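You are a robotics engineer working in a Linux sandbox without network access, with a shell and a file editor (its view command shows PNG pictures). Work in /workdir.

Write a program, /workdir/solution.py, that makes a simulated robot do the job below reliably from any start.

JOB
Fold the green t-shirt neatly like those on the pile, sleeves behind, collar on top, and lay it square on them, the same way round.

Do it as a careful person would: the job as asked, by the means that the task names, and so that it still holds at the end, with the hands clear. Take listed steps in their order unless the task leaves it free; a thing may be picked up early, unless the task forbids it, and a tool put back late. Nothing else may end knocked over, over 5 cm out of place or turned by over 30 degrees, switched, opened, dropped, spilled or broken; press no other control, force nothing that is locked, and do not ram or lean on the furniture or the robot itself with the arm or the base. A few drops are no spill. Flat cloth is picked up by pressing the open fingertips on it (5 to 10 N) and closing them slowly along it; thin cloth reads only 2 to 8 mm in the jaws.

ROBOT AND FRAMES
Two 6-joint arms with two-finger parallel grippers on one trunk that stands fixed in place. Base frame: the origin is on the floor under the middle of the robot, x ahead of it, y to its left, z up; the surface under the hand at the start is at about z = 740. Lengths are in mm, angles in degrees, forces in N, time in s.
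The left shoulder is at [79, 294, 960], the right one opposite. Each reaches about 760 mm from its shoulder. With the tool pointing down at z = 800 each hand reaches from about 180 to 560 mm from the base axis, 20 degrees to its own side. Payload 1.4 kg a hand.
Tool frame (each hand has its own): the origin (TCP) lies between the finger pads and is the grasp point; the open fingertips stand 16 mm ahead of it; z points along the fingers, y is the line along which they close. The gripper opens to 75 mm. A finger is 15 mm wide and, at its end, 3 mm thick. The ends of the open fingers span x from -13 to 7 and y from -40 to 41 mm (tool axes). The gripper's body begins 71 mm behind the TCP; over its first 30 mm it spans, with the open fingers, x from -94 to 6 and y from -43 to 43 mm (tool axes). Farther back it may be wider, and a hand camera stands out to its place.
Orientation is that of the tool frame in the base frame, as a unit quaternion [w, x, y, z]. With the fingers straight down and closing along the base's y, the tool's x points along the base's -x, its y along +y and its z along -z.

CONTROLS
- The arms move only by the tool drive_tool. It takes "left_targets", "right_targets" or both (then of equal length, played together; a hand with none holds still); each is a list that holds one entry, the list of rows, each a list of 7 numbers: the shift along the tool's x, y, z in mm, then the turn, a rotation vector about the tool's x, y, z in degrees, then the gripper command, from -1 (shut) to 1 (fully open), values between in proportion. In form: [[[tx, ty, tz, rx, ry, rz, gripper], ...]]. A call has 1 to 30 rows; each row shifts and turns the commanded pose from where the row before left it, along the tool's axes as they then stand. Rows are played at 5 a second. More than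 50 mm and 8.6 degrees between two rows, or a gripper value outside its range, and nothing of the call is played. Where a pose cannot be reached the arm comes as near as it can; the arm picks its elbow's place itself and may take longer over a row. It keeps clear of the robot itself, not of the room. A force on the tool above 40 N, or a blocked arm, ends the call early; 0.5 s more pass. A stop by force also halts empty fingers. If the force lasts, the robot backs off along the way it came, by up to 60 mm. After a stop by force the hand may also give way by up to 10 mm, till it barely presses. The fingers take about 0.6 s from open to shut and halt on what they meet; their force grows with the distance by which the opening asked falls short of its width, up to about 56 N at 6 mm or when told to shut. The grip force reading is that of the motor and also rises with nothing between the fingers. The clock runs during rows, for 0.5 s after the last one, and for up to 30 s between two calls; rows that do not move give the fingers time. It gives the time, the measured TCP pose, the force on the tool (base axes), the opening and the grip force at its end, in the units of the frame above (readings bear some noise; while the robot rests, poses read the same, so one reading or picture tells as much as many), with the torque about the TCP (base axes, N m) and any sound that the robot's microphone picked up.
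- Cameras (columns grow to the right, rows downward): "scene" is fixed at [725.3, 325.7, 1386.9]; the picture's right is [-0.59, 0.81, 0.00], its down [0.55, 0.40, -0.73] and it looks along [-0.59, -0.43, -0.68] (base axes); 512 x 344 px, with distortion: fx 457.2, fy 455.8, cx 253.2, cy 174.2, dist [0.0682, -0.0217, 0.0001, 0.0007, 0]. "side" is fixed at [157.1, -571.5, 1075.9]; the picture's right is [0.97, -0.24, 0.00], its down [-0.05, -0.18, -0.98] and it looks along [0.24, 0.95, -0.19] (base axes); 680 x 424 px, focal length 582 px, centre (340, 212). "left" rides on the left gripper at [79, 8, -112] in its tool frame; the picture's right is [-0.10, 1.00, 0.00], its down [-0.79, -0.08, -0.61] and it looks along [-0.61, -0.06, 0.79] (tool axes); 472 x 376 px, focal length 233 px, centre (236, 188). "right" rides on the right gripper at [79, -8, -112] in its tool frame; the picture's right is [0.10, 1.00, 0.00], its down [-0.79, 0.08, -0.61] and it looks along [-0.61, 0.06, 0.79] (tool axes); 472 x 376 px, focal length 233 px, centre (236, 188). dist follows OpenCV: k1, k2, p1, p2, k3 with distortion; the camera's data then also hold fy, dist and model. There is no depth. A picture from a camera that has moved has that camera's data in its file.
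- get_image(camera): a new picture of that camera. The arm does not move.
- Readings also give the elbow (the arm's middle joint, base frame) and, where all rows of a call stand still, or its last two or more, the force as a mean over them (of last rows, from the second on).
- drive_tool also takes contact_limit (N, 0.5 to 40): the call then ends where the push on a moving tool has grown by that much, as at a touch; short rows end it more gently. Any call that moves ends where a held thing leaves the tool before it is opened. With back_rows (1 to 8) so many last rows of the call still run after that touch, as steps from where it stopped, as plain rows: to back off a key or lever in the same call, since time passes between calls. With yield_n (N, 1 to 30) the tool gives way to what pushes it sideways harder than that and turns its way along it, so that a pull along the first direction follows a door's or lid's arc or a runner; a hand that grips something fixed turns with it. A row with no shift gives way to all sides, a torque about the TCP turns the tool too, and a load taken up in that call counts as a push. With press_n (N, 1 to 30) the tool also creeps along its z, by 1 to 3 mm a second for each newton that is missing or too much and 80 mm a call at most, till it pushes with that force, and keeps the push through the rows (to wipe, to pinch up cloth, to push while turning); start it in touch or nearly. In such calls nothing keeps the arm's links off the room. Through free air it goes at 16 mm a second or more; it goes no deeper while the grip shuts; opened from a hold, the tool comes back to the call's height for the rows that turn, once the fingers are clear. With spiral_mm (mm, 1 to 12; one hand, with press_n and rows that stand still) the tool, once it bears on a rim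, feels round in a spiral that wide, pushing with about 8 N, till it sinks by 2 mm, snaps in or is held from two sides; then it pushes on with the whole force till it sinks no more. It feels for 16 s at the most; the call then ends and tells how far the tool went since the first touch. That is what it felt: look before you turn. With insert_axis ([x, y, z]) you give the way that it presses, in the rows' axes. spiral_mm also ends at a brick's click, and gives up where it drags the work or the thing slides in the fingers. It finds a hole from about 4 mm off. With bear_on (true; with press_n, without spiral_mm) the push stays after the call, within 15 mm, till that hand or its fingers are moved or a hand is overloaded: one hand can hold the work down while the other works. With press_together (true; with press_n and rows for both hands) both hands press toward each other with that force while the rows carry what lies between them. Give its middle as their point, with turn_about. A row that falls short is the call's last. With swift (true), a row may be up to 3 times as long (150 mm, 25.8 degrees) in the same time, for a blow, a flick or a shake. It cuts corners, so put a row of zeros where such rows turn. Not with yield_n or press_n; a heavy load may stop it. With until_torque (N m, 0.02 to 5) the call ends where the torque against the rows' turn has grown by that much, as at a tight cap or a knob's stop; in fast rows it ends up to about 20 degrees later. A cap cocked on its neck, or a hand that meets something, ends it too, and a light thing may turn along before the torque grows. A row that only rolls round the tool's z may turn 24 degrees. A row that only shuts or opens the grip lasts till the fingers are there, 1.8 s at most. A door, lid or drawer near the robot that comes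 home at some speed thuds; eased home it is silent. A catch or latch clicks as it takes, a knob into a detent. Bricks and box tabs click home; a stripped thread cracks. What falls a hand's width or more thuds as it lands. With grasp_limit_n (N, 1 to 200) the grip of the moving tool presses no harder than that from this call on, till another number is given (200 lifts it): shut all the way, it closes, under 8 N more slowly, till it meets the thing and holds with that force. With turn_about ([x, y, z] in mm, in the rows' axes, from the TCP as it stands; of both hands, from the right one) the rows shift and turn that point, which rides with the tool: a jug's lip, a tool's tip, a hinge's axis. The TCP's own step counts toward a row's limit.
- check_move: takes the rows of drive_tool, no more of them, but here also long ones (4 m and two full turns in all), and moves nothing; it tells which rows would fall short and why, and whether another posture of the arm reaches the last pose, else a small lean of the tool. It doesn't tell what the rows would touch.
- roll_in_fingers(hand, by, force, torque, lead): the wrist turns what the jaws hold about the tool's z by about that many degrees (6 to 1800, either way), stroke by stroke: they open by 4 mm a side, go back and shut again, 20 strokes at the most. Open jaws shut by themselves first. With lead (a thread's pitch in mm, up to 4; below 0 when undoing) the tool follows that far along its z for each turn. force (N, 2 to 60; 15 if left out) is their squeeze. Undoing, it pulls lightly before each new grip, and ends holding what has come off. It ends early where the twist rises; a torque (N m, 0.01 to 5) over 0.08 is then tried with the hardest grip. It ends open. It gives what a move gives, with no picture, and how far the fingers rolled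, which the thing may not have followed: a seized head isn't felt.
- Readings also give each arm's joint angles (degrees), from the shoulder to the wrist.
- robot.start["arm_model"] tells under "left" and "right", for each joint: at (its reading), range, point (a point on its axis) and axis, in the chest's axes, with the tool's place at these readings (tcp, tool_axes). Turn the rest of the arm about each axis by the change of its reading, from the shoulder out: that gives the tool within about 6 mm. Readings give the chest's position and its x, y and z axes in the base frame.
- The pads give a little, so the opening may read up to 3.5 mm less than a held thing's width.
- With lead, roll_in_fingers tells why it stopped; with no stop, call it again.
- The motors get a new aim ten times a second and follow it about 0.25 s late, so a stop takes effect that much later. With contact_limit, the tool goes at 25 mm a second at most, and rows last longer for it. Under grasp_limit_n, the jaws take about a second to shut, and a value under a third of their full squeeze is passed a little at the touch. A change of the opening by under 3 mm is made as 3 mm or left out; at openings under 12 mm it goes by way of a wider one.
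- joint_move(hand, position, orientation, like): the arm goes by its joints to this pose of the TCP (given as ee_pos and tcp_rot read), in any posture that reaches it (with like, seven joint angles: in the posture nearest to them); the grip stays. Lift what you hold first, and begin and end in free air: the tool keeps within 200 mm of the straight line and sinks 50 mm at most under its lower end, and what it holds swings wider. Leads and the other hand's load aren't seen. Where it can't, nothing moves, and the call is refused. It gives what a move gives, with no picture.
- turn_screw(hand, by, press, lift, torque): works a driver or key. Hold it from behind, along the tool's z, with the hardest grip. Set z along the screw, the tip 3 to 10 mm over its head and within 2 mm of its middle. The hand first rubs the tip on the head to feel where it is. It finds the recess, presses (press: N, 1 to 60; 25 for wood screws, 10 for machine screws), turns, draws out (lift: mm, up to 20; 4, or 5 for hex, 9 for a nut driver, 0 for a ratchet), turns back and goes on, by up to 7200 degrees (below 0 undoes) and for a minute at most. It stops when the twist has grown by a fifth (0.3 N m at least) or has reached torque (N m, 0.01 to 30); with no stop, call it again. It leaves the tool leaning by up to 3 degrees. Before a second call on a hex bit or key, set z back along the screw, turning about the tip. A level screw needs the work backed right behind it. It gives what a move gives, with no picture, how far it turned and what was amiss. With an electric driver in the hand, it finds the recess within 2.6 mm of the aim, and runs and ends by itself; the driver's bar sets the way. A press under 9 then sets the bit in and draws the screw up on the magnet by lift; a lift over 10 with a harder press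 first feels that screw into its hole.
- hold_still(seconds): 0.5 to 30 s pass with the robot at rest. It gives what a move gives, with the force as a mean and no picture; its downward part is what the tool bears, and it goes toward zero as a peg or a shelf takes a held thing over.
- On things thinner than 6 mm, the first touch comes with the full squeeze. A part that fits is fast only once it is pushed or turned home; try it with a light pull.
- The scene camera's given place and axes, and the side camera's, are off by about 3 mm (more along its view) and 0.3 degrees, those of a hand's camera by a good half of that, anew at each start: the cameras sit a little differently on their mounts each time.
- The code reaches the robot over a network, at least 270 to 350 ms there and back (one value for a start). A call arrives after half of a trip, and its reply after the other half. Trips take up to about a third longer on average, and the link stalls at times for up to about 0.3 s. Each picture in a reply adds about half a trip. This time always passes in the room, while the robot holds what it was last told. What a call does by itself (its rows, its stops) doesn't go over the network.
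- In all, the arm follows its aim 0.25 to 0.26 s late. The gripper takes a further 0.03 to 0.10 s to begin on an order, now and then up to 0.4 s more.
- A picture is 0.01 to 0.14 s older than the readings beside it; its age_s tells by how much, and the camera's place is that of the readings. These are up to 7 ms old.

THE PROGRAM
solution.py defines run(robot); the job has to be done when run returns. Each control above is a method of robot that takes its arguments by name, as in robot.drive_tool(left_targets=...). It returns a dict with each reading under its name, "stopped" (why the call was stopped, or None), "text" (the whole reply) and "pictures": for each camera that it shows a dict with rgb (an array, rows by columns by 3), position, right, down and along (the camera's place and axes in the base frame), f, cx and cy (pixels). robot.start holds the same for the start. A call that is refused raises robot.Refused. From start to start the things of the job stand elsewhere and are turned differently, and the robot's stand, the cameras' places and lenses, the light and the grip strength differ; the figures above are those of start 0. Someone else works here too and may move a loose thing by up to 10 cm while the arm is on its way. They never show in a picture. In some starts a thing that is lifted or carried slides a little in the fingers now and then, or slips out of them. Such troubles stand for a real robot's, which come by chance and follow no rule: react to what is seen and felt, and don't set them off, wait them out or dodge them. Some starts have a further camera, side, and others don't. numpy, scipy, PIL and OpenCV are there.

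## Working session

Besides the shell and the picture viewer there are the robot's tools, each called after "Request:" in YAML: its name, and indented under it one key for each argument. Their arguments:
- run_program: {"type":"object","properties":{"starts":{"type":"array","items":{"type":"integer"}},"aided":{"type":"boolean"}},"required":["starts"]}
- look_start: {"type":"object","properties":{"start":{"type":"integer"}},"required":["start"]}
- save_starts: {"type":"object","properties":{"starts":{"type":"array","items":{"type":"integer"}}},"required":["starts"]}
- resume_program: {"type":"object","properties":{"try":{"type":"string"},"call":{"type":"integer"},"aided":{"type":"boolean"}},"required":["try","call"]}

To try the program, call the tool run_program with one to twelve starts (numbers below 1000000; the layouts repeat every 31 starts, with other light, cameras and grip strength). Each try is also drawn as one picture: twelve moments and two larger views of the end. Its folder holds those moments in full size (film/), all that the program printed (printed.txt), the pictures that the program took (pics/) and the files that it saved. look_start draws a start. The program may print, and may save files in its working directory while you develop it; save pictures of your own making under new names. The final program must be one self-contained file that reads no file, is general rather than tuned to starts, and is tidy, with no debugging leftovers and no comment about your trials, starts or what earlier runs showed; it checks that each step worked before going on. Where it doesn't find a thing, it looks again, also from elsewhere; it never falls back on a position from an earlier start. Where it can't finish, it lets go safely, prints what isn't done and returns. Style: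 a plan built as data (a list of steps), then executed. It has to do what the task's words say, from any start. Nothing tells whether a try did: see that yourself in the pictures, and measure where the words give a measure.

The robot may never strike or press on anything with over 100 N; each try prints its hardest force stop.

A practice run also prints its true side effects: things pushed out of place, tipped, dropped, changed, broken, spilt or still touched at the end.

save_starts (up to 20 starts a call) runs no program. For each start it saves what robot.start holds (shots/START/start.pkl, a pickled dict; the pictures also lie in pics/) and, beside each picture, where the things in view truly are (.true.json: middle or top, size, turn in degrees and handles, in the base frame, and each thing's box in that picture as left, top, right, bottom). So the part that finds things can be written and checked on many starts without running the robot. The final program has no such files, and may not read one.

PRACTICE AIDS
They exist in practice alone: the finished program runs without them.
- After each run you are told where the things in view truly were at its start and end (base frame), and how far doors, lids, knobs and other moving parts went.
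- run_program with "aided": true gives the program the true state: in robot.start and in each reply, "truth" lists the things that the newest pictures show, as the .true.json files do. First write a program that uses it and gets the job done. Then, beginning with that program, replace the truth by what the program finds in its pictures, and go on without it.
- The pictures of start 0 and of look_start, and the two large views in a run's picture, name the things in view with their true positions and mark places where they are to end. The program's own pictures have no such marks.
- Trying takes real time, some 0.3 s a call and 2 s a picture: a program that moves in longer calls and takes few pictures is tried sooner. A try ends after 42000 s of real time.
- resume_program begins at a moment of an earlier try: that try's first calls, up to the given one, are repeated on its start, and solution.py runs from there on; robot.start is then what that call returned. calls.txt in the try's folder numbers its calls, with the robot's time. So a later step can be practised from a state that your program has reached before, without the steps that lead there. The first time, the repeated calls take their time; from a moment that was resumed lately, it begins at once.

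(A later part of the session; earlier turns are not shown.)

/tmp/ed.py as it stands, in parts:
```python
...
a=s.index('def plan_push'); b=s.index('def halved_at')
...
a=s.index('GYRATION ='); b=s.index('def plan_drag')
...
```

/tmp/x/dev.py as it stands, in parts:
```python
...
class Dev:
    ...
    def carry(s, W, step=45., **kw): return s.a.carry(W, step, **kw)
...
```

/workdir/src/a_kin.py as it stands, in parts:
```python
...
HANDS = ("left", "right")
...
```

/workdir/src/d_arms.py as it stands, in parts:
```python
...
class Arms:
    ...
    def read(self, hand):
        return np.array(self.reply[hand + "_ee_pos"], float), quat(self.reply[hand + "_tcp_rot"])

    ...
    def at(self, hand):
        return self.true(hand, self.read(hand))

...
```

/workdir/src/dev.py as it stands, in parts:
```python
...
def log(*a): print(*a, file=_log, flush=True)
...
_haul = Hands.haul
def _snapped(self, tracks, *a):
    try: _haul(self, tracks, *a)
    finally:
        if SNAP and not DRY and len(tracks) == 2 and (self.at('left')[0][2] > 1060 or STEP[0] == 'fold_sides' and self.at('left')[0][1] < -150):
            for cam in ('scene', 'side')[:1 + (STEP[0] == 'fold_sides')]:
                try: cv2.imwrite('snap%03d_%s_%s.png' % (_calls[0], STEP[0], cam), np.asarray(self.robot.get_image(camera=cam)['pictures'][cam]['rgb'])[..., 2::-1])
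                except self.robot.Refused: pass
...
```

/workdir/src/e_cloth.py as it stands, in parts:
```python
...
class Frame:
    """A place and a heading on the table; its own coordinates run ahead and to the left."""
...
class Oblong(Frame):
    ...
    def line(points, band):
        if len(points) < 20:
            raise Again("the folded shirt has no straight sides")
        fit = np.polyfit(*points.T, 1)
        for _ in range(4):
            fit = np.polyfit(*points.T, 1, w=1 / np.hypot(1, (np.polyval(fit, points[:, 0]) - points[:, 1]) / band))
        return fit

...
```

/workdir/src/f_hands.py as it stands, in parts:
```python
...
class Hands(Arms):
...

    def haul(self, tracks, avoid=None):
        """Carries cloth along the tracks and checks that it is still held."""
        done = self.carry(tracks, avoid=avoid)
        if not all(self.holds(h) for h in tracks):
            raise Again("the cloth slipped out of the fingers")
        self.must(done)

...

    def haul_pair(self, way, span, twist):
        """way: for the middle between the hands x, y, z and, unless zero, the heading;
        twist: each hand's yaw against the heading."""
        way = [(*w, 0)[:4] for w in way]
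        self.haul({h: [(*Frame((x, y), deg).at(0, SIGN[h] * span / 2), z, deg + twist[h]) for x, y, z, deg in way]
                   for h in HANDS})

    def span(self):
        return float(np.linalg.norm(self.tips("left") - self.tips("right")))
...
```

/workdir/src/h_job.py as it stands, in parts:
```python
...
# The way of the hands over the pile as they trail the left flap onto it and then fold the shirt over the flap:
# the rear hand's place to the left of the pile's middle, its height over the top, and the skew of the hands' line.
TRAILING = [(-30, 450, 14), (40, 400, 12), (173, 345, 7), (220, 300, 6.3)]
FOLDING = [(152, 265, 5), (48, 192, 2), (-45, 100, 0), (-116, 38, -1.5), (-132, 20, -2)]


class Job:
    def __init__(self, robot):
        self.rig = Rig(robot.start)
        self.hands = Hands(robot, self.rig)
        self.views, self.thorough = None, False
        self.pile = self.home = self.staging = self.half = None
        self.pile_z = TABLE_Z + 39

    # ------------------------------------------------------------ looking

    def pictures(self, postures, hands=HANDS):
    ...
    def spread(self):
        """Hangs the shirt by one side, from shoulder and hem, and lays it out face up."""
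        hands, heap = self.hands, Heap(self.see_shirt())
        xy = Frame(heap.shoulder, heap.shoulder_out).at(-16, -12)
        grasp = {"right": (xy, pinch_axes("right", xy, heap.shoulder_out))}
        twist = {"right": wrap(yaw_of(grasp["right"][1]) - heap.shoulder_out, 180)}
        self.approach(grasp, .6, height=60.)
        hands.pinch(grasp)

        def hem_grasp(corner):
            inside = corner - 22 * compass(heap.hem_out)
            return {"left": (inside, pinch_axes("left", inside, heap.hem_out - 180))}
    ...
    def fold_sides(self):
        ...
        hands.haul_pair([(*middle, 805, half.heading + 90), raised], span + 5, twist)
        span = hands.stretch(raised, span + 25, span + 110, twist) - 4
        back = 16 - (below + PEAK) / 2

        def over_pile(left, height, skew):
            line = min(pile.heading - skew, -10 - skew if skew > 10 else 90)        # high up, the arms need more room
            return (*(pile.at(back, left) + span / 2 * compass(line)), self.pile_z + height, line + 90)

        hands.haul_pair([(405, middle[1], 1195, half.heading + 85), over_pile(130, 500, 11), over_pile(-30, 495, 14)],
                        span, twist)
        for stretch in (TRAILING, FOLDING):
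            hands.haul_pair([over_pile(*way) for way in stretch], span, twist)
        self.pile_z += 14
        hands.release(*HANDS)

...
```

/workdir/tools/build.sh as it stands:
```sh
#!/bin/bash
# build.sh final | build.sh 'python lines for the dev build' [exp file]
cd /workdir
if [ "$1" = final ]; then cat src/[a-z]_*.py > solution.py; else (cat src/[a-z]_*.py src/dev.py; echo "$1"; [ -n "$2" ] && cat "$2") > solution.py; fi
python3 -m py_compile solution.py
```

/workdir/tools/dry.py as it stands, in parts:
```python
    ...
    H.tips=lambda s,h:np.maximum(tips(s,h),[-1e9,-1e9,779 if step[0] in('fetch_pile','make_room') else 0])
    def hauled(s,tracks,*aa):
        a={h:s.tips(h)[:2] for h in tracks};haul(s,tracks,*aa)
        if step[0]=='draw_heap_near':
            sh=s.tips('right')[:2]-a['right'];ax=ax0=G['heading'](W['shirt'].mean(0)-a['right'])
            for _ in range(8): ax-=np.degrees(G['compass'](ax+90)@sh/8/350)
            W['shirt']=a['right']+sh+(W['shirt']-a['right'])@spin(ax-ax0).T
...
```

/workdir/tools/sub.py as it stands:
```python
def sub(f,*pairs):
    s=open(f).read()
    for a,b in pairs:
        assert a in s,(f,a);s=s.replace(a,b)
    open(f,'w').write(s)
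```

View /workdir/v/a.png

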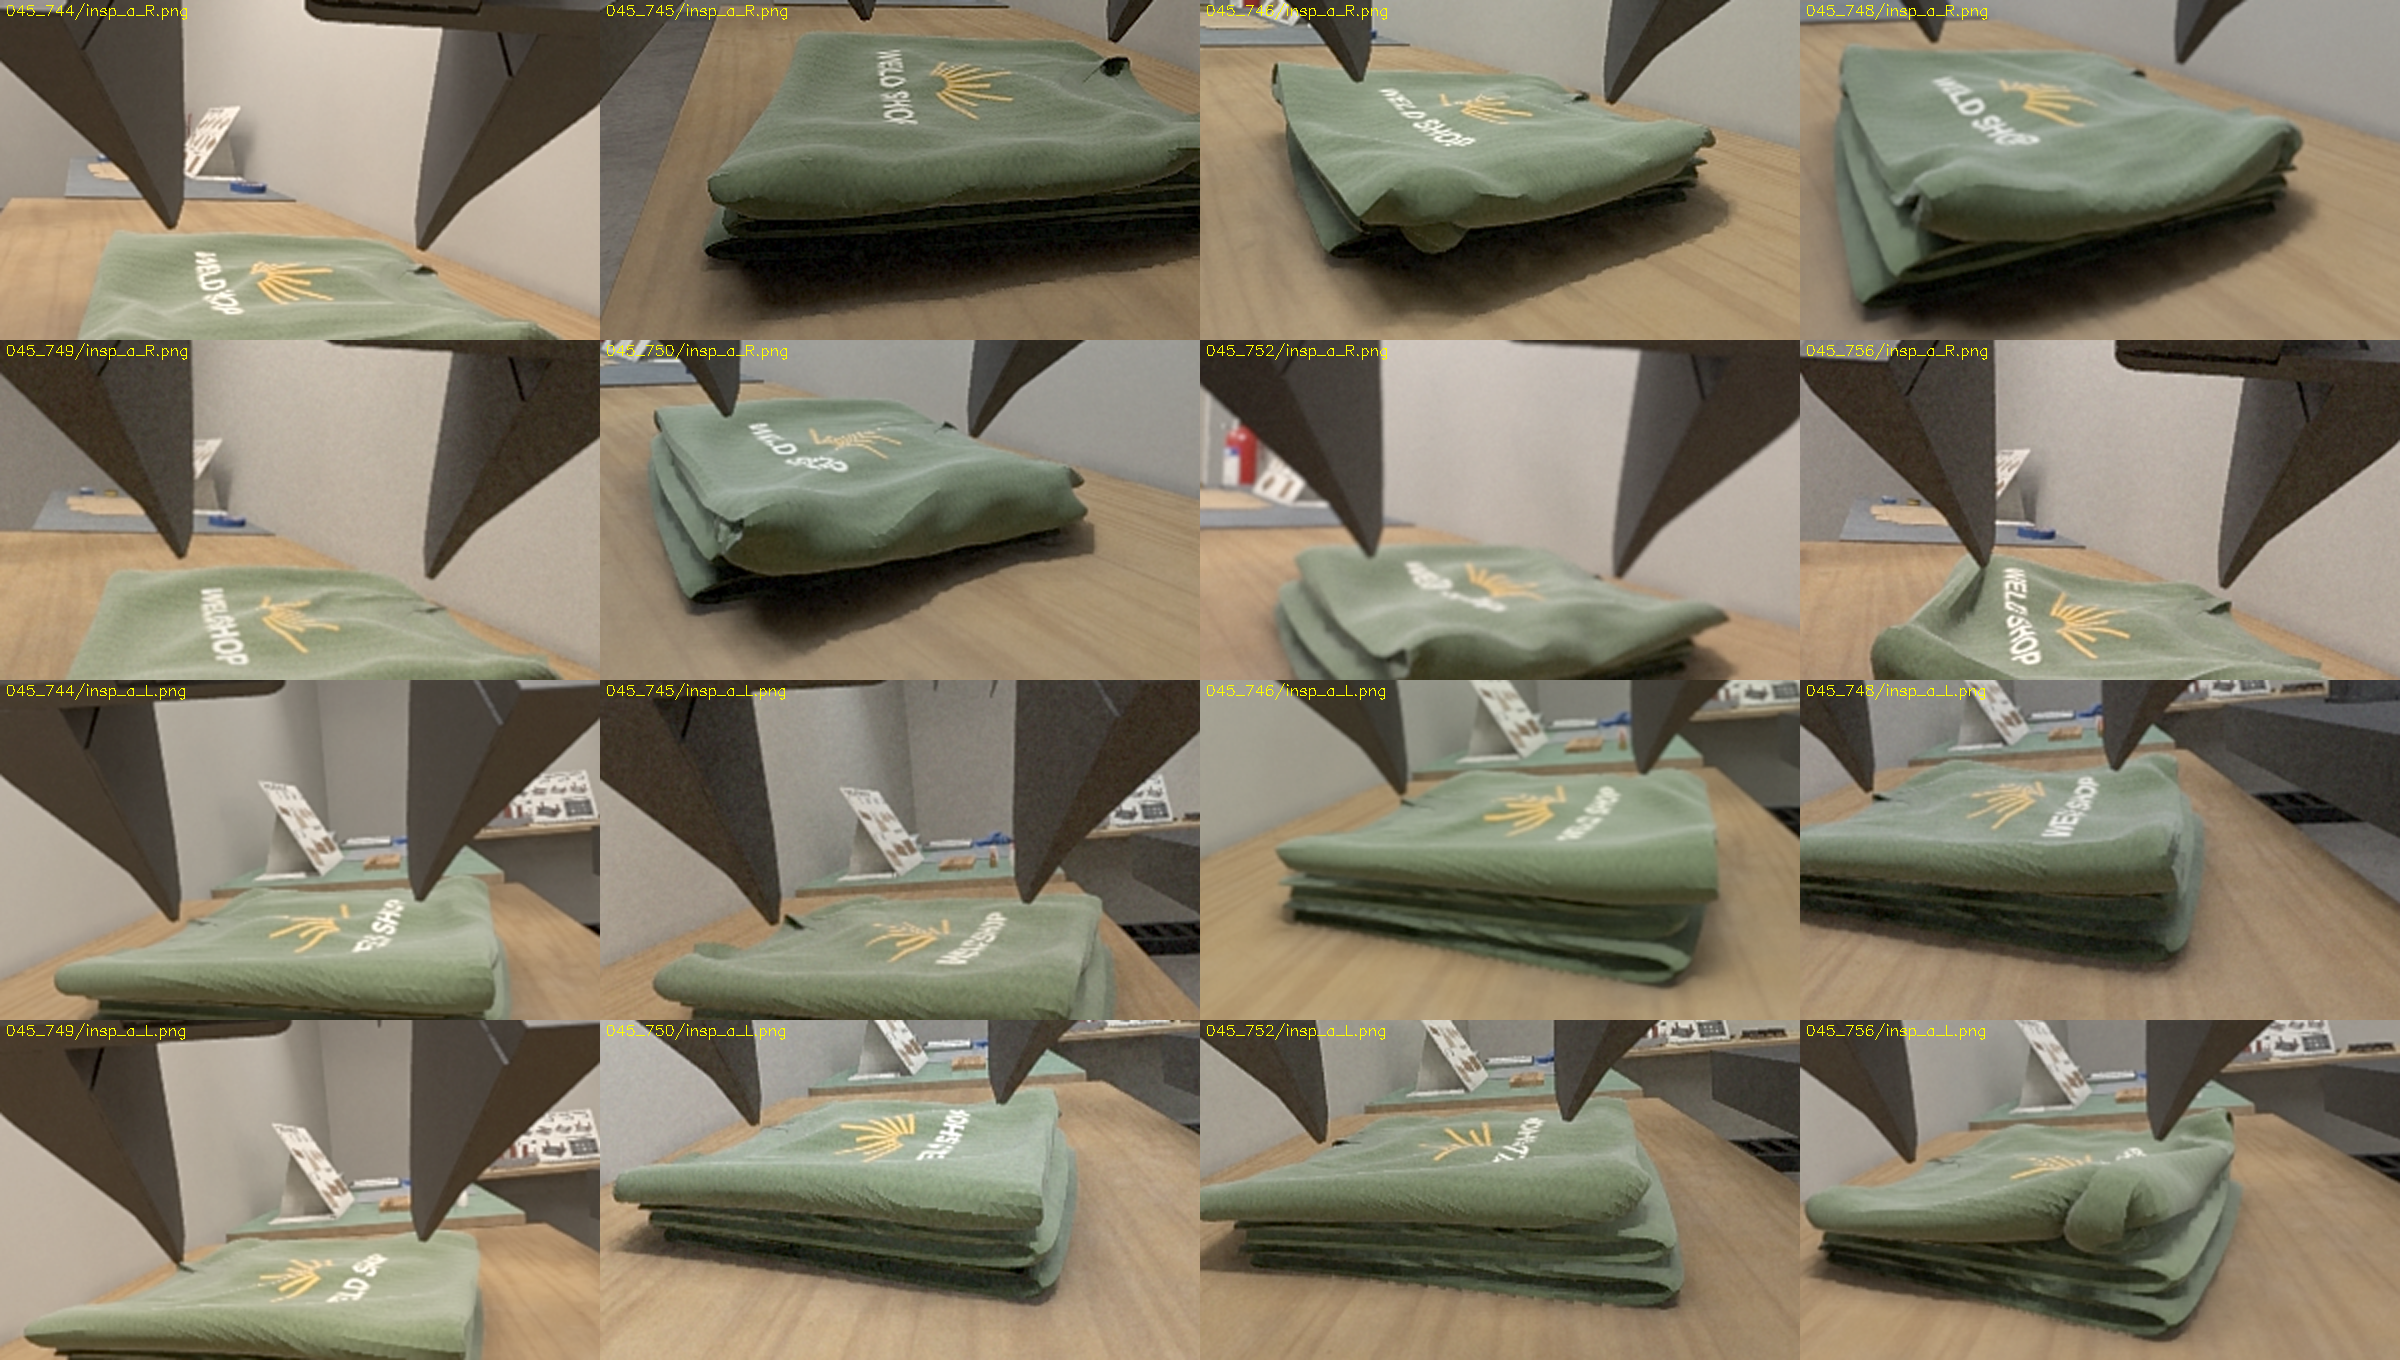

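View /workdir/v/b.png

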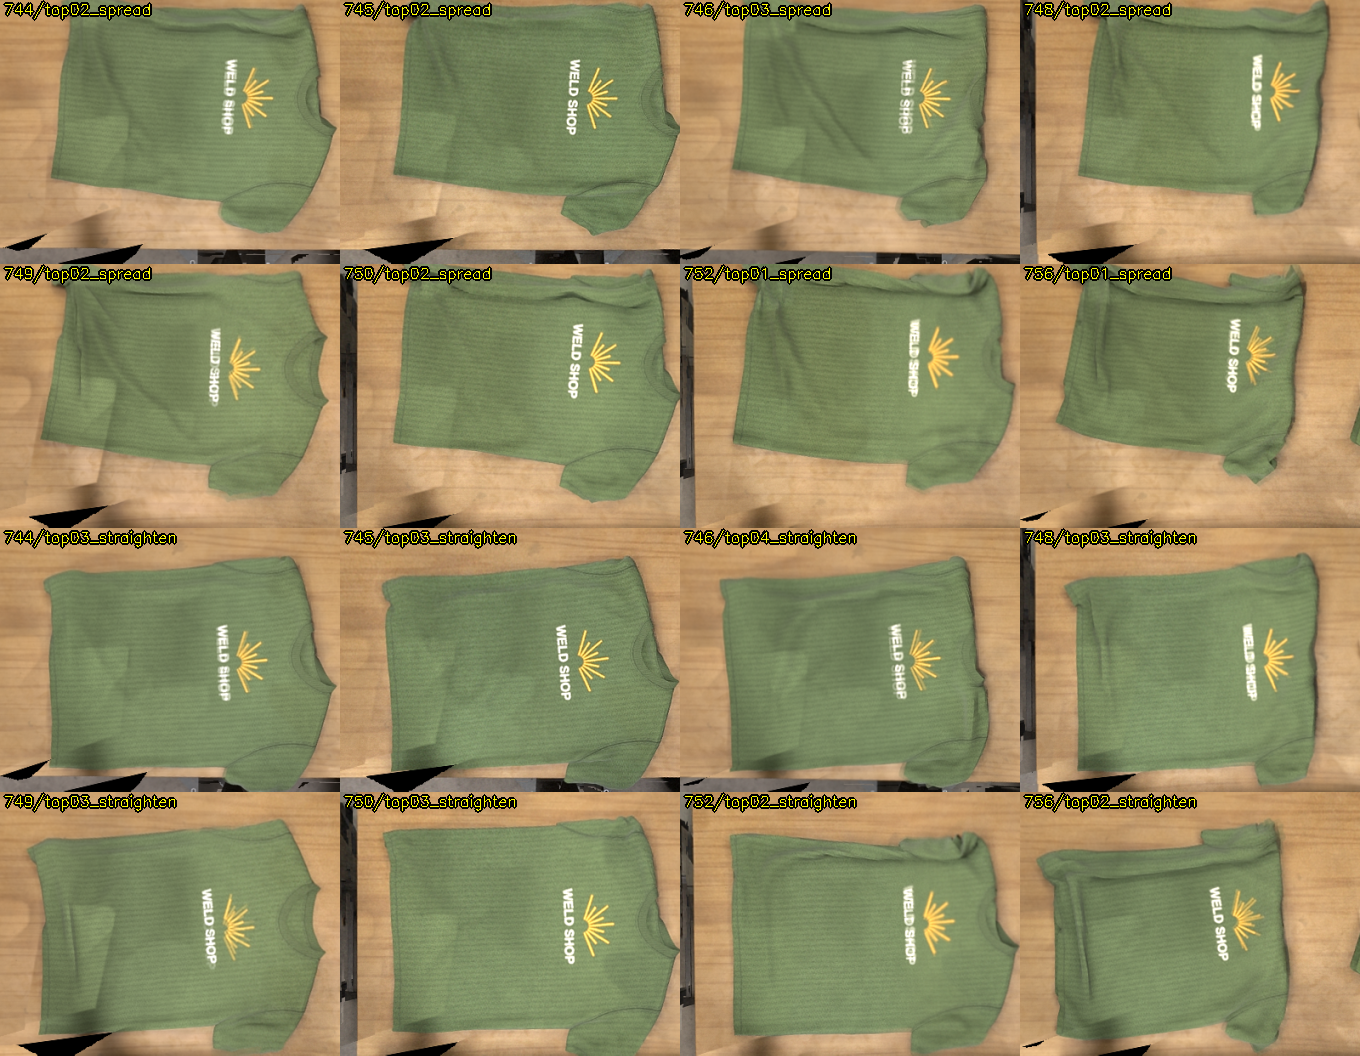

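```bash
cd /workdir && cat > tools/tab.py <<'EOF'
import sys,re
for d in sys.argv[1:]:
    L=open(d+'/log.txt').read(); parts=re.split(r'^== (\w+)\n',L,flags=re.M); S={}
    for k,v in zip(parts[1::2],parts[2::2]): S[k]=S.get(k,'')+v
    H=re.findall(r'heap (\[\[.*?\]\]) (-?\d+) reach (\d+) area (\d+)',S.get('draw_heap_near','')+S.get('spread',''))
    P=re.findall(r"pinched \[\('(\w+)', (\[.*?\]), (-?\d+), (\[.*?\]), ([\d.]+)",S.get('spread',''))
    sp=re.findall(r'span (\d+)',L); sd=re.findall(r'sides \[(\d+).0, (\d+).0\]',S.get('straighten',''))
    fr=re.findall(r'front \[(.*?)\]',S.get('straighten',''))
    tip0,tip1=eval(H[0][0])[0],eval(H[-1][0])[0]; sh=eval(H[-1][0])
    print(d[-7:],'drag%4d'%((tip0[0]-tip1[0])**2+(tip0[1]-tip1[1])**2)**.5,'axis',H[0][1],H[-1][1],'reach',H[-1][2],'len %d'%((sh[0][0]-sh[1][0])**2+(sh[0][1]-sh[1][1])**2)**.5,'yaw',[int(p[2])-int(H[-1][1]) for p in P[:2]],'err',[p[3] for p in P[:2]],[p[4] for p in P[:2]],'span',sp[:3],'sides',sd[-1:] ,'front',fr[-1].replace('.0','') if fr else '')
EOF
python3 tools/tab.py runs/036_* runs/037_* runs/045_* | sed "s/'//g" | sort -k2,2 -k3,3n | cut -c1-200
```

```text
tart543 drag   0 axis 98 98 reach 593 len 425 yaw [-52, -110] err [[6, 4], [2, -8]] [7.4, 4.3] span [532, 413, 286] sides [(216, 234)] front 169, 159, 160, 166, 170
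tart547 drag   0 axis 117 117 reach 627 len 428 yaw [-52, -110] err [[7, 10], [-1, -3]] [5.7, 6.2] span [527] sides [(228, 183)] front 144, 151, 148, 161, 160
tart566 drag   0 axis 114 114 reach 584 len 434 yaw [-52, -110] err [[8, 3], [-2, -7]] [4.8, 7.4] span [525, 384, 282] sides [(230, 188)] front 200, 195, 192, 198, 187
tart570 drag   0 axis 103 103 reach 638 len 421 yaw [-52, -110] err [[8, 7], [1, -7]] [5.0, 7.9] span [512, 425, 283] sides [(240, 211)] front 144, 153, 154, 159, 162
tart573 drag   0 axis 112 112 reach 629 len 425 yaw [-52, -110] err [[4, 10], [-2, -3]] [4.5, 7.6] span [541, 416, 296] sides [(219, 235)] front 232, 264, 250, 258, 225
tart578 drag   0 axis 117 117 reach 627 len 428 yaw [-52, -110] err [[7, 11], [-2, -5]] [8.7, 7.3] span [521, 446, 282] sides [(242, 234)] front 145, 153, 155, 160, 160
tart752 drag   0 axis 113 113 reach 584 len 432 yaw [-52, -110] err [[6, 5], [-1, -7]] [4.2, 6.9] span [527, 391, 277] sides [(248, 191)] front 228, 247, 207, 208, 199
tart756 drag   0 axis 103 103 reach 639 len 423 yaw [-52, -110] err [[8, 8], [1, -7]] [4.5, 4.5] span [513, 400, 284] sides [(236, 187)] front 147, 153, 149, 161, 165
tart541 drag  65 axis 69 65 reach 627 len 445 yaw [-52, -110] err [[2, 2], [-2, -3]] [4.4, 7.2] span [560, 447, 286] sides [(237, 234)] front 168, 180, 173, 180, 186
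tart748 drag  76 axis 74 69 reach 602 len 444 yaw [-52, -110] err [[4, 3], [-1, -4]] [5.2, 4.3] span [534, 435, 281] sides [(237, 221)] front 145, 152, 154, 164, 173
tart561 drag  82 axis 95 83 reach 647 len 434 yaw [-52, -110] err [[7, 6], [0, -4]] [6.2, 4.6] span [527, 437, 277] sides [(236, 204)] front 173, 188, 155, 160, 166
tart584 drag  87 axis 79 79 reach 620 len 442 yaw [-52, -110] err [[4, 3], [1, -8]] [4.1, 4.8] span [546, 431, 279] sides [(235, 223)] front 229, 254, 232, 229, 215
tart553 drag  94 axis 80 71 reach 614 len 440 yaw [-52, -110] err [[3, 0], [1, -6]] [4.5, 6.4] span [540, 403, 291] sides [(205, 242)] front 221, 221, 199, 193, 190
tart745 drag 124 axis 100 102 reach 616 len 435 yaw [-52, -110] err [[6, 5], [2, -9]] [4.1, 6.1] span [560, 440, 279] sides [(235, 226)] front 233, 257, 229, 217, 206
tart750 drag 133 axis 87 80 reach 612 len 448 yaw [-52, -110] err [[5, 4], [-1, -6]] [5.6, 6.6] span [561, 448, 289] sides [(241, 237)] front 229, 251, 224, 210, 203
tart546 drag 143 axis 77 69 reach 601 len 442 yaw [-52, -110] err [[6, 10], [-2, -5]] [3.8, 7.3] span [562, 408, 295] sides [(209, 240)] front 232, 257, 218, 222, 209
tart577 drag 143 axis 77 67 reach 598 len 436 yaw [-52, -110] err [[4, 5], [0, -4]] [6.9, 4.6] span [542, 444, 287] sides [(240, 232)] front 220, 222, 207, 199, 194
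tart744 drag 149 axis 75 67 reach 605 len 439 yaw [-52, -110] err [[5, 6], [-2, -6]] [4.1, 4.8] span [545, 439, 286] sides [(244, 228)] front 230, 256, 222, 215, 204
tart582 drag 191 axis 104 113 reach 624 len 426 yaw [-52, -110] err [[4, 7], [3, -11]] [5.6, 6.5] span [536, 423, 285] sides [(240, 225)] front 214, 230, 191, 189, 182
tart551 drag 199 axis 104 112 reach 618 len 434 yaw [-52, -110] err [[3, 5], [0, 1]] [4.3, 2.6] span [539, 434, 297] sides [(233, 241)] front 219, 227, 195, 193, 183
tart749 drag 204 axis 79 63 reach 600 len 450 yaw [-52, -110] err [[7, 9], [-2, -5]] [3.8, 7.0] span [564, 432, 276] sides [(229, 235)] front 235, 266, 243, 265, 233
tart746 drag 208 axis 107 98 reach 605 len 434 yaw [-52, -110] err [[0, 4], [2, -7]] [7.0, 6.7] span [535, 426, 283] sides [(236, 214)] front 203, 199, 188, 187, 185
tart554 drag 228 axis 84 60 reach 600 len 454 yaw [-52, -110] err [[6, 5], [-1, -5]] [6.8, 6.2] span [539, 421, 290] sides [(227, 223)] front 216, 226, 207, 195, 191
tart550 drag 254 axis 102 85 reach 594 len 429 yaw [-52, -110] err [[7, 5], [1, -6]] [4.2, 5.7] span [545, 441, 285] sides [(231, 212)] front 222, 234, 216, 207, 202
```

```bash
cd /workdir && cat > tools/heaps.py <<'EOF'
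import sys,re,glob,cv2,numpy as np
T=[]
for d in sys.argv[2:]:
    L=open(d+'/log.txt').read(); s=L[L.index('== spread'):]
    h=re.search(r'heap (\[\[.*?\]\]) (-?\d+)',s); P=np.array(eval(h[1])); ax=int(h[2])
    pin=[np.array(eval(a))+np.array(eval(b)) for a,b in re.findall(r"pinched \[\('\w+', (\[.*?\]), -?\d+, (\[.*?\])",s)[:2]]
    f=[f for f in sorted(glob.glob(d+'/top*.png')) if re.search('calibrate|room|draw',f)][-1]; im=cv2.imread(f)
    cell=lambda p:np.array([(760-p[1])/2,(960-p[0])/2]); c=cell(P[0]+230*np.array([np.cos(np.radians(ax)),np.sin(np.radians(ax))]))
    M=cv2.getRotationMatrix2D(tuple(c),-ax,1.7); M[:,2]+=np.array([190,230])-c
    o=cv2.warpAffine(im,M,(340,450),flags=cv2.INTER_CUBIC); o=cv2.convertScaleAbs(o,alpha=1.5,beta=-50)
    for p in pin: cv2.circle(o,tuple(int(v) for v in M@[*cell(p),1]),3,(0,0,255),-1)
    cv2.putText(o,d[-3:]+' '+re.search(r'span (\d+)',L)[1],(4,14),0,.5,(0,255,255),1); T.append(o)
n=int(sys.argv[1]); T+=[T[0]*0]*(-len(T)%n); cv2.imwrite('/workdir/v/a.png',np.vstack([np.hstack(T[i:i+n]) for i in range(0,len(T),n)]))
EOF
python3 tools/heaps.py 5 runs/045_start{756,752} runs/037_start{566,573,578} runs/045_start{745,750,749,744,748}
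```

```text
(no output)
```

View /workdir/v/a.png

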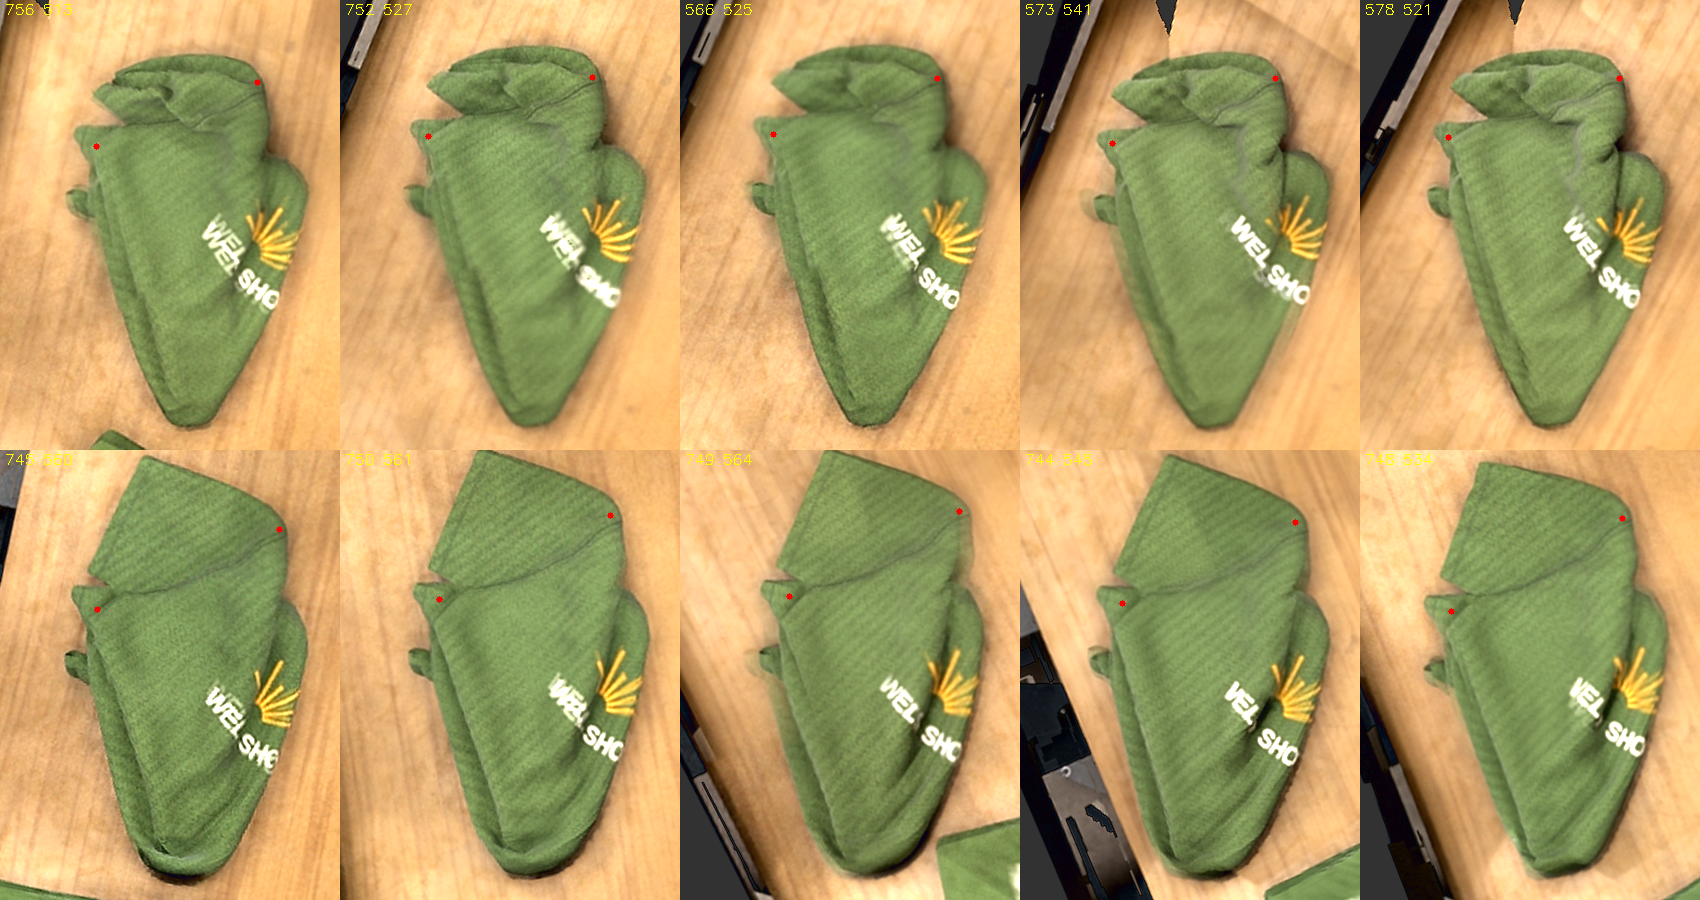

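```bash
cd /workdir && python3 - <<'EOF'
import cv2,glob,numpy as np
R=[]
for d in ('runs/045_start756','runs/037_start582','runs/045_start745'):
    row=[]
    f=sorted(glob.glob(d+'/top*_fold_across.png'))[-1]; row.append(cv2.resize(cv2.imread(f)[60:400,70:450],(380,340)))
    for f in sorted(glob.glob(d+'/snap*_fold_sides_scene.png')):
        im=cv2.imread(f); row.append(cv2.resize(im[0:300,40:340],(340,340),interpolation=cv2.INTER_CUBIC))
    s=sorted(glob.glob(d+'/snap*_fold_sides_side.png'))
    for f in s[:2]:
        im=cv2.imread(f); row.append(cv2.resize(im,(380,340)))
    R.append(np.hstack(row))
w=max(r.shape[1] for r in R); cv2.imwrite('v/a.png',np.vstack([np.pad(r,((0,0),(0,w-r.shape[1]),(0,0))) for r in R]))
EOF
sed -n '/== fold_sides/,/== smooth/p' runs/045_start756/log.txt | cut -c1-190 | grep -v "  *$"
```

```text
== fold_sides
pile [504, -189] -17 L342 W270 neck0 fill0.97
shirt [384, 310] -22.0 n1 sides [229.0, 239.0] back [100.0, 106.0, 103.0] front [221.0, 262.0, 245.0, 264.0, 232.0]
c189 265s r1 n4      | l [259, 203, 864] l9 e[5, -1, 3] F[3, 0, 1] g74.7
c191 267s r5 n3      | l [257, 202, 773] l9 e[4, -1, 3] F[-1, 0, 3] g74.7
c192 270s r41 n11      | l [252, 204, 762] l9 e[2, -1, 9] F[2, 0, 10] g5.8
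pinched [('left', [251, 205], -22, [-1, 0], 5.8)]
c193 273s r30 n6      | l [257, 215, 768] l34 e[3, 2, -1] F[-1, -1, 3] g5.6
c194 275s r41 n8      | r [479, 106, 858] l39 e[-5, -1, 1] F[-1, 0, -1] g74.5
c195 276s r25 n3      | r [487, 108, 777] l40 e[3, 0, 8] F[3, 3, 2] g74.5
c196 280s r58 n11      | r [492, 114, 766] l42 e[11, 6, 21] F[-1, 0, 4] g6.7
pinched [('right', [494, 106], -12, [8, 6], 6.7)]
c197 282s r46 n6      | l [293, 241, 941] l28 e[-2, -2, -8] F[3, -1, -2] g5.4 | r [513, 110, 925] l46 e[-4, -3, -21] F[2, 2, -3] g6.7
c198 283s r21 n1      | l [290, 245, 945] l28 e[4, -2, -4] F[5, 0, 1] g5.4 | r [520, 111, 937] l47 e[-6, 3, -9] F[-8, -6, -3] g6.7
c199 284s r20 n1      | l [284, 249, 944] l28 e[8, -3, -5] F[7, -1, 1] g5.4 | r [522, 112, 943] l47 e[-14, 9, -3] F[-9, -6, -2] g6.7
# span 284
c200 290s r98 n20      | l [339, -154, 1262] l74 e[12, 3, -15] F[0, 5, -9] g5.2 | r [557, -301, 1274] l78 e[-5, 17, -3] F[-2, 4, -1] g6.7
c203 294s r64 n11      | l [406, 79, 1085] l42 e[3, -1, -5] F[7, -4, 4] g5.2 | r [645, -45, 1089] l64 e[-7, 0, 4] F[3, 1, 4] g6.5
c206 299s r110 n15      | l [314, -252, 818] l40 e[5, 5, 8] F[-8, 14, 3] g5.2 | r [570, -331, 817] l40 e[3, 7, 6] F[0, 1, 3] g6.5
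c209 302s r41 n5      | l [310, -253, 865] l39 e[2, 5, -16] F[-4, 6, -2] g30.2 | r [565, -335, 871] l39 e[-2, 3, -10] F[1, 0, -2] g30.4
c210 305s r17 n9      | r [297, -470, 1029] l9 e[0, 1, -7] F[4, -3, 1] g74.9
c214 310s r5 n7      | l [438, 94, 1107] l28 e[2, -3, -2] F[5, -1, 3] g75.1 | r [375, -532, 1089] l27 e[0, -5, -5] F[3, -5, 3] g74.9
pile [503, -188] -15 L334 W299 neck26 fill0.97
# top833 [[-159,-145],[134,-137],[123,154],[-169,121]] n[148,29]
CHECKPOINT 8 call 226 wall 1792
== smooth
```

View /workdir/v/a.png

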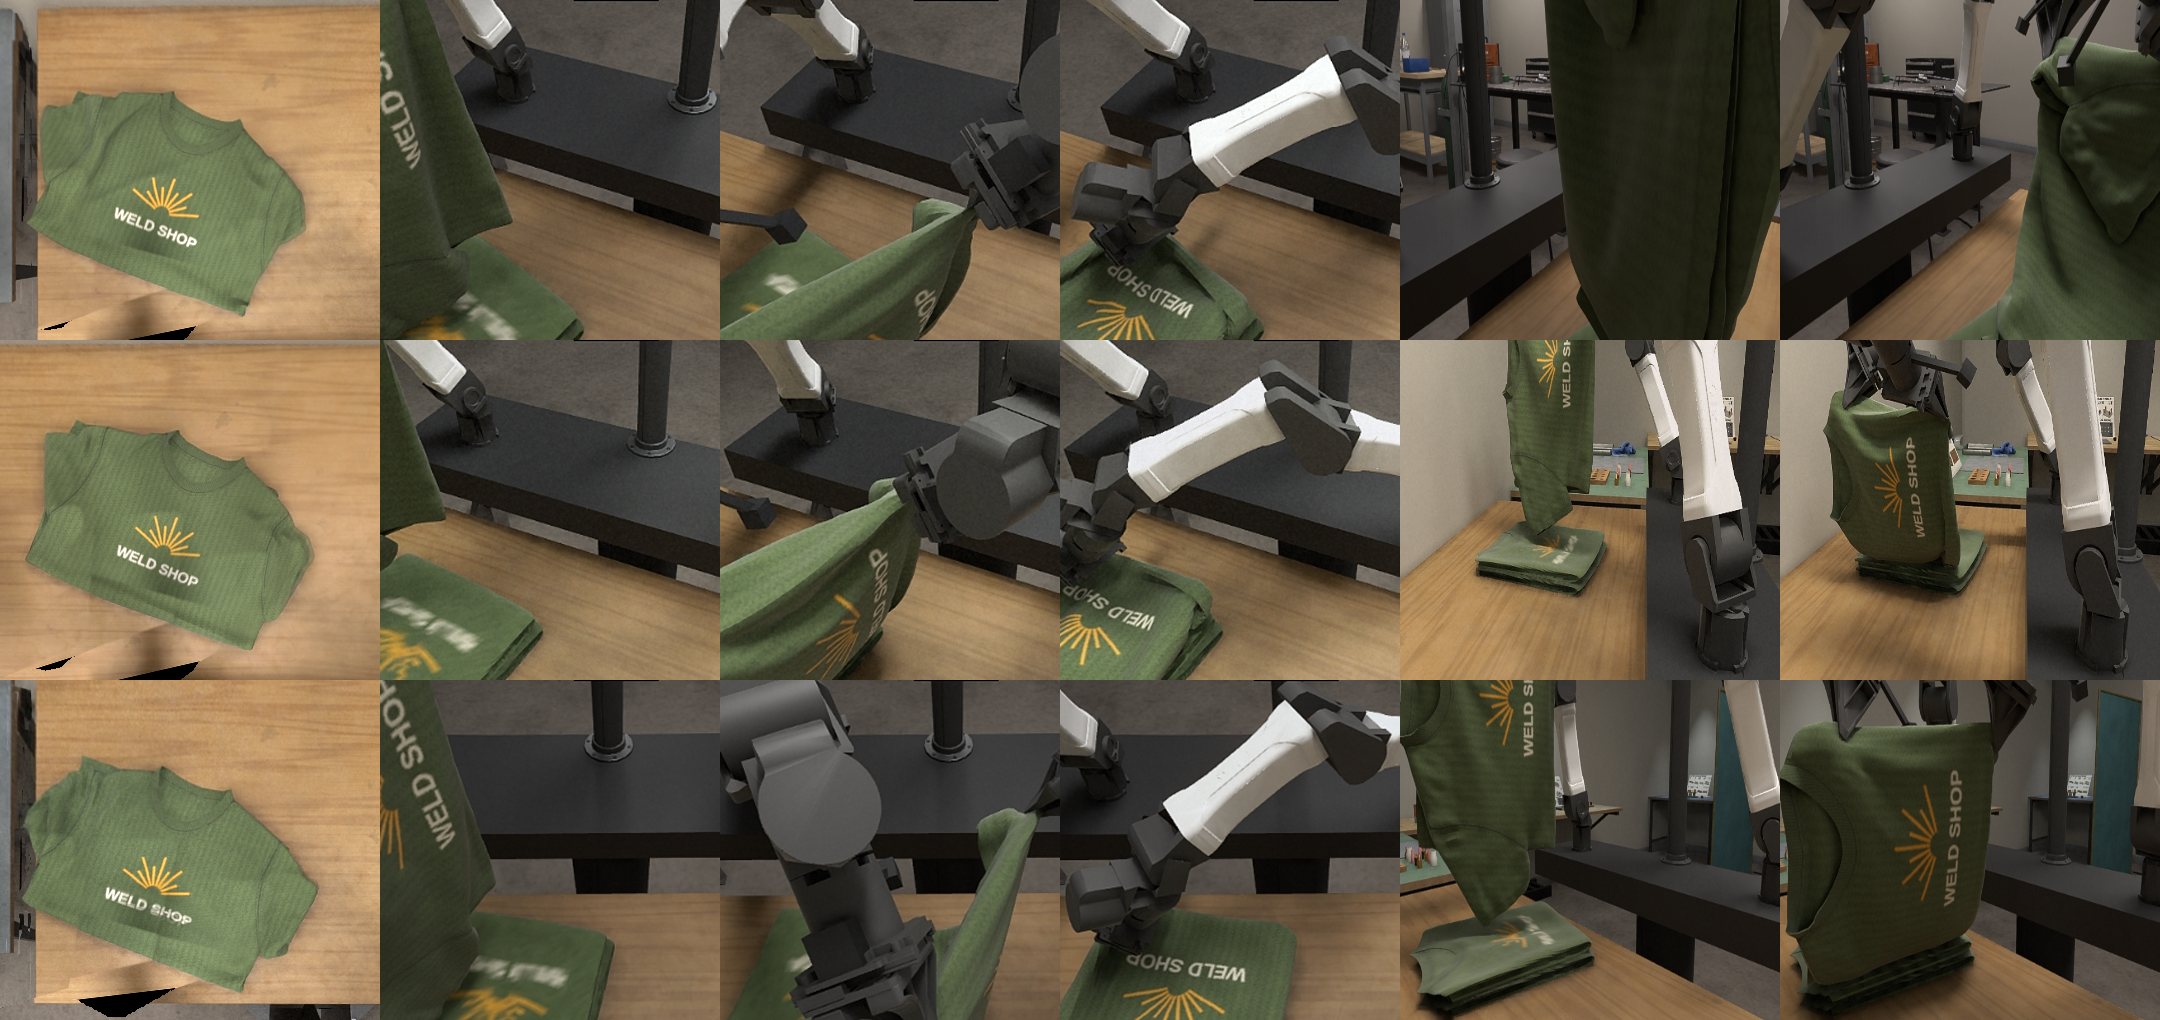

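```bash
cd /workdir && cat > /tmp/ed2.py <<'EOF'
import sys; sys.path.insert(0,'tools')
from sub import sub
sub('src/f_hands.py',
('def haul(self, tracks, avoid=None):','def haul(self, tracks, avoid=None, step=45.):'),
('done = self.carry(tracks, avoid=avoid)','done = self.carry(tracks, step, avoid=avoid)'),
('def haul_pair(self, way, span, twist):','def haul_pair(self, way, span, twist, step=45.):'),
('''                   for h in HANDS})

    def span''','''                   for h in HANDS}, step=step)

    def span'''))
sub('src/h_job.py',
('''# the rear hand's place to the left of the pile's middle, its height over the top, and the skew of the hands' line.
TRAILING = [(-30, 450, 14), (40, 400, 12), (173, 345, 7), (220, 300, 6.3)]
FOLDING = [(152, 265, 5), (48, 192, 2), (-45, 100, 0), (-116, 38, -1.5), (-132, 20, -2)]
''','''# the rear hand's place ahead of the pile's rear and to the left of its middle, its height over the top,
# and the skew of the hands' line.
HANGING = [(0, 130, 500, 11), (0, -30, 495, 14)]
TRAILING = [(0, -30, 450, 14), (0, 40, 400, 12), (0, 173, 345, 7), (0, 220, 300, 6.3)]
FOLDING = [(0, 152, 265, 5), (0, 48, 192, 2), (0, -45, 100, 0), (0, -116, 38, -1.5), (0, -132, 20, -2)]
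'''),
('def over_pile(left, height, skew):','def over_pile(ahead, left, height, skew):'),
('pile.at(back, left) + span','pile.at(back + ahead, left) + span'),
('''half.heading + 85), over_pile(130, 500, 11), over_pile(-30, 495, 14)],
                        span, twist)
        for stretch in (TRAILING, FOLDING):
            hands.haul_pair([over_pile(*way) for way in stretch], span, twist)''','''half.heading + 85)] + [over_pile(*way) for way in HANGING], span, twist)
        for stretch in LAYING:
            hands.haul_pair([over_pile(*way) for way in stretch], span, twist, GENTLY)'''),
('''

class Job:''','''LAYING = [TRAILING, FOLDING]
GENTLY = 45.


class Job:'''),
('xy = Frame(heap.shoulder, heap.shoulder_out).at(-16, -12)','xy = Frame(heap.shoulder, heap.shoulder_out).at(-20, -18)'))
sub('src/dev.py',
("def _snapped(self, tracks, *a):\n    try: _haul(self, tracks, *a)","def _snapped(self, tracks, *a, **k):\n    try: _haul(self, tracks, *a, **k)"),
("STEP[0] == 'fold_sides' and self.at('left')[0][1] < -150)","STEP[0] == 'fold_sides' and (self.at('left')[0][1] < -150 or self.at('left')[0][2] > 1000))"))
EOF
python3 /tmp/ed2.py; grep CHECKPOINT runs/045_start756/log.txt runs/037_start582/log.txt | grep "NT 7"
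tools/build.sh 'LAST=8; GENTLY=25.; LAYING=[[(0,-30,450,14),(0,20,415,12.5)],[(0,40,400,12),(0,60,392,11.3)],[(0,110,371,9.4)],[(0,173,345,7)],[(0,220,300,6.3)],FOLDING]' && python3 tools/dry.py 12 | cut -c1-300
```

```text
runs/045_start756/log.txt:CHECKPOINT 7 call 184 wall 1084
runs/037_start582/log.txt:CHECKPOINT 7 call 182 wall 1187
12 sim 44 awake 15 cpu 2 [] .at(0, SIGN[h] * span / 2), z, deg + twist[h]) for x, y, z, deg in way]
    ~~~~~~~~~^^^^^^^^^^^^^^^^^^^^^^^^^^^^^^^^^^^^^^^^^^^^^^^^^^^^^^^^^^^^^^^^^^^^^^^^^^^^^^^^^^^^^^^^^^^^^^^^^
               for h in HANDS}, step=step)
               ^^^^^^^^^^^^^^^^^^^^^^^^^^^
TypeError: hauled() got an unexpected keyword argument 'step'
```

```bash
cd /workdir && sed -i 's/def hauled(s,tracks,\*aa):/def hauled(s,tracks,*aa,**kk):/; s/haul(s,tracks,\*aa)$/haul(s,tracks,*aa,**kk)/' tools/dry.py && python3 tools/dry.py 12 | cut -c1-300
```

```text
12 sim 241 awake 97 cpu 8 [] staging [520, -180] -10.0;  ; home [39, 237] 8
```

Request:
resume_program:
  try: "045_start756"
  call: 184
  aided: true

```text
start 756: the program ran to its end; ended at 350 s after 71 calls; force stops 0; side effects: tee pile was pushed out of place; picture: runs/046_start756/film.png
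truly, at the start (base frame, mm): green t-shirt middle [407.0, 17.0, 761.0], its own corners (two of the hem, then the upper outer ends) [[277.0, 84.0, 741.0], [426.0, 32.0, 745.0], [278.0, 6.0, 744.0], [324.0, 179.0, 741.0]], the middle of its top edge [494.0, 99.0, 741.0], 24% lying open; folded green t-shirt middle [495.0, -426.0, 769.0], turned -107.0 degrees; folded green t-shirt middle [498.0, -416.0, 749.0], turned -109.0 degrees
truly, at the end (base frame, mm): green t-shirt middle [495.0, -183.0, 792.0], its own corners (two of the hem, then the upper outer ends) [[641.0, -175.0, 790.0], [568.0, -319.0, 793.0], [547.0, -195.0, 797.0], [542.0, -189.0, 780.0]], the middle of its top edge [669.0, -213.0, 781.0], 29% lying open; folded green t-shirt middle [515.0, -193.0, 769.0], turned -106.0 degrees; folded green t-shirt middle [519.0, -185.0, 749.0], turned -108.0 degrees
span 288; top833 [[-176,-129],[134,-145],[132,157],[-131,156]] n[154,23]; home [22, 231] 4
```

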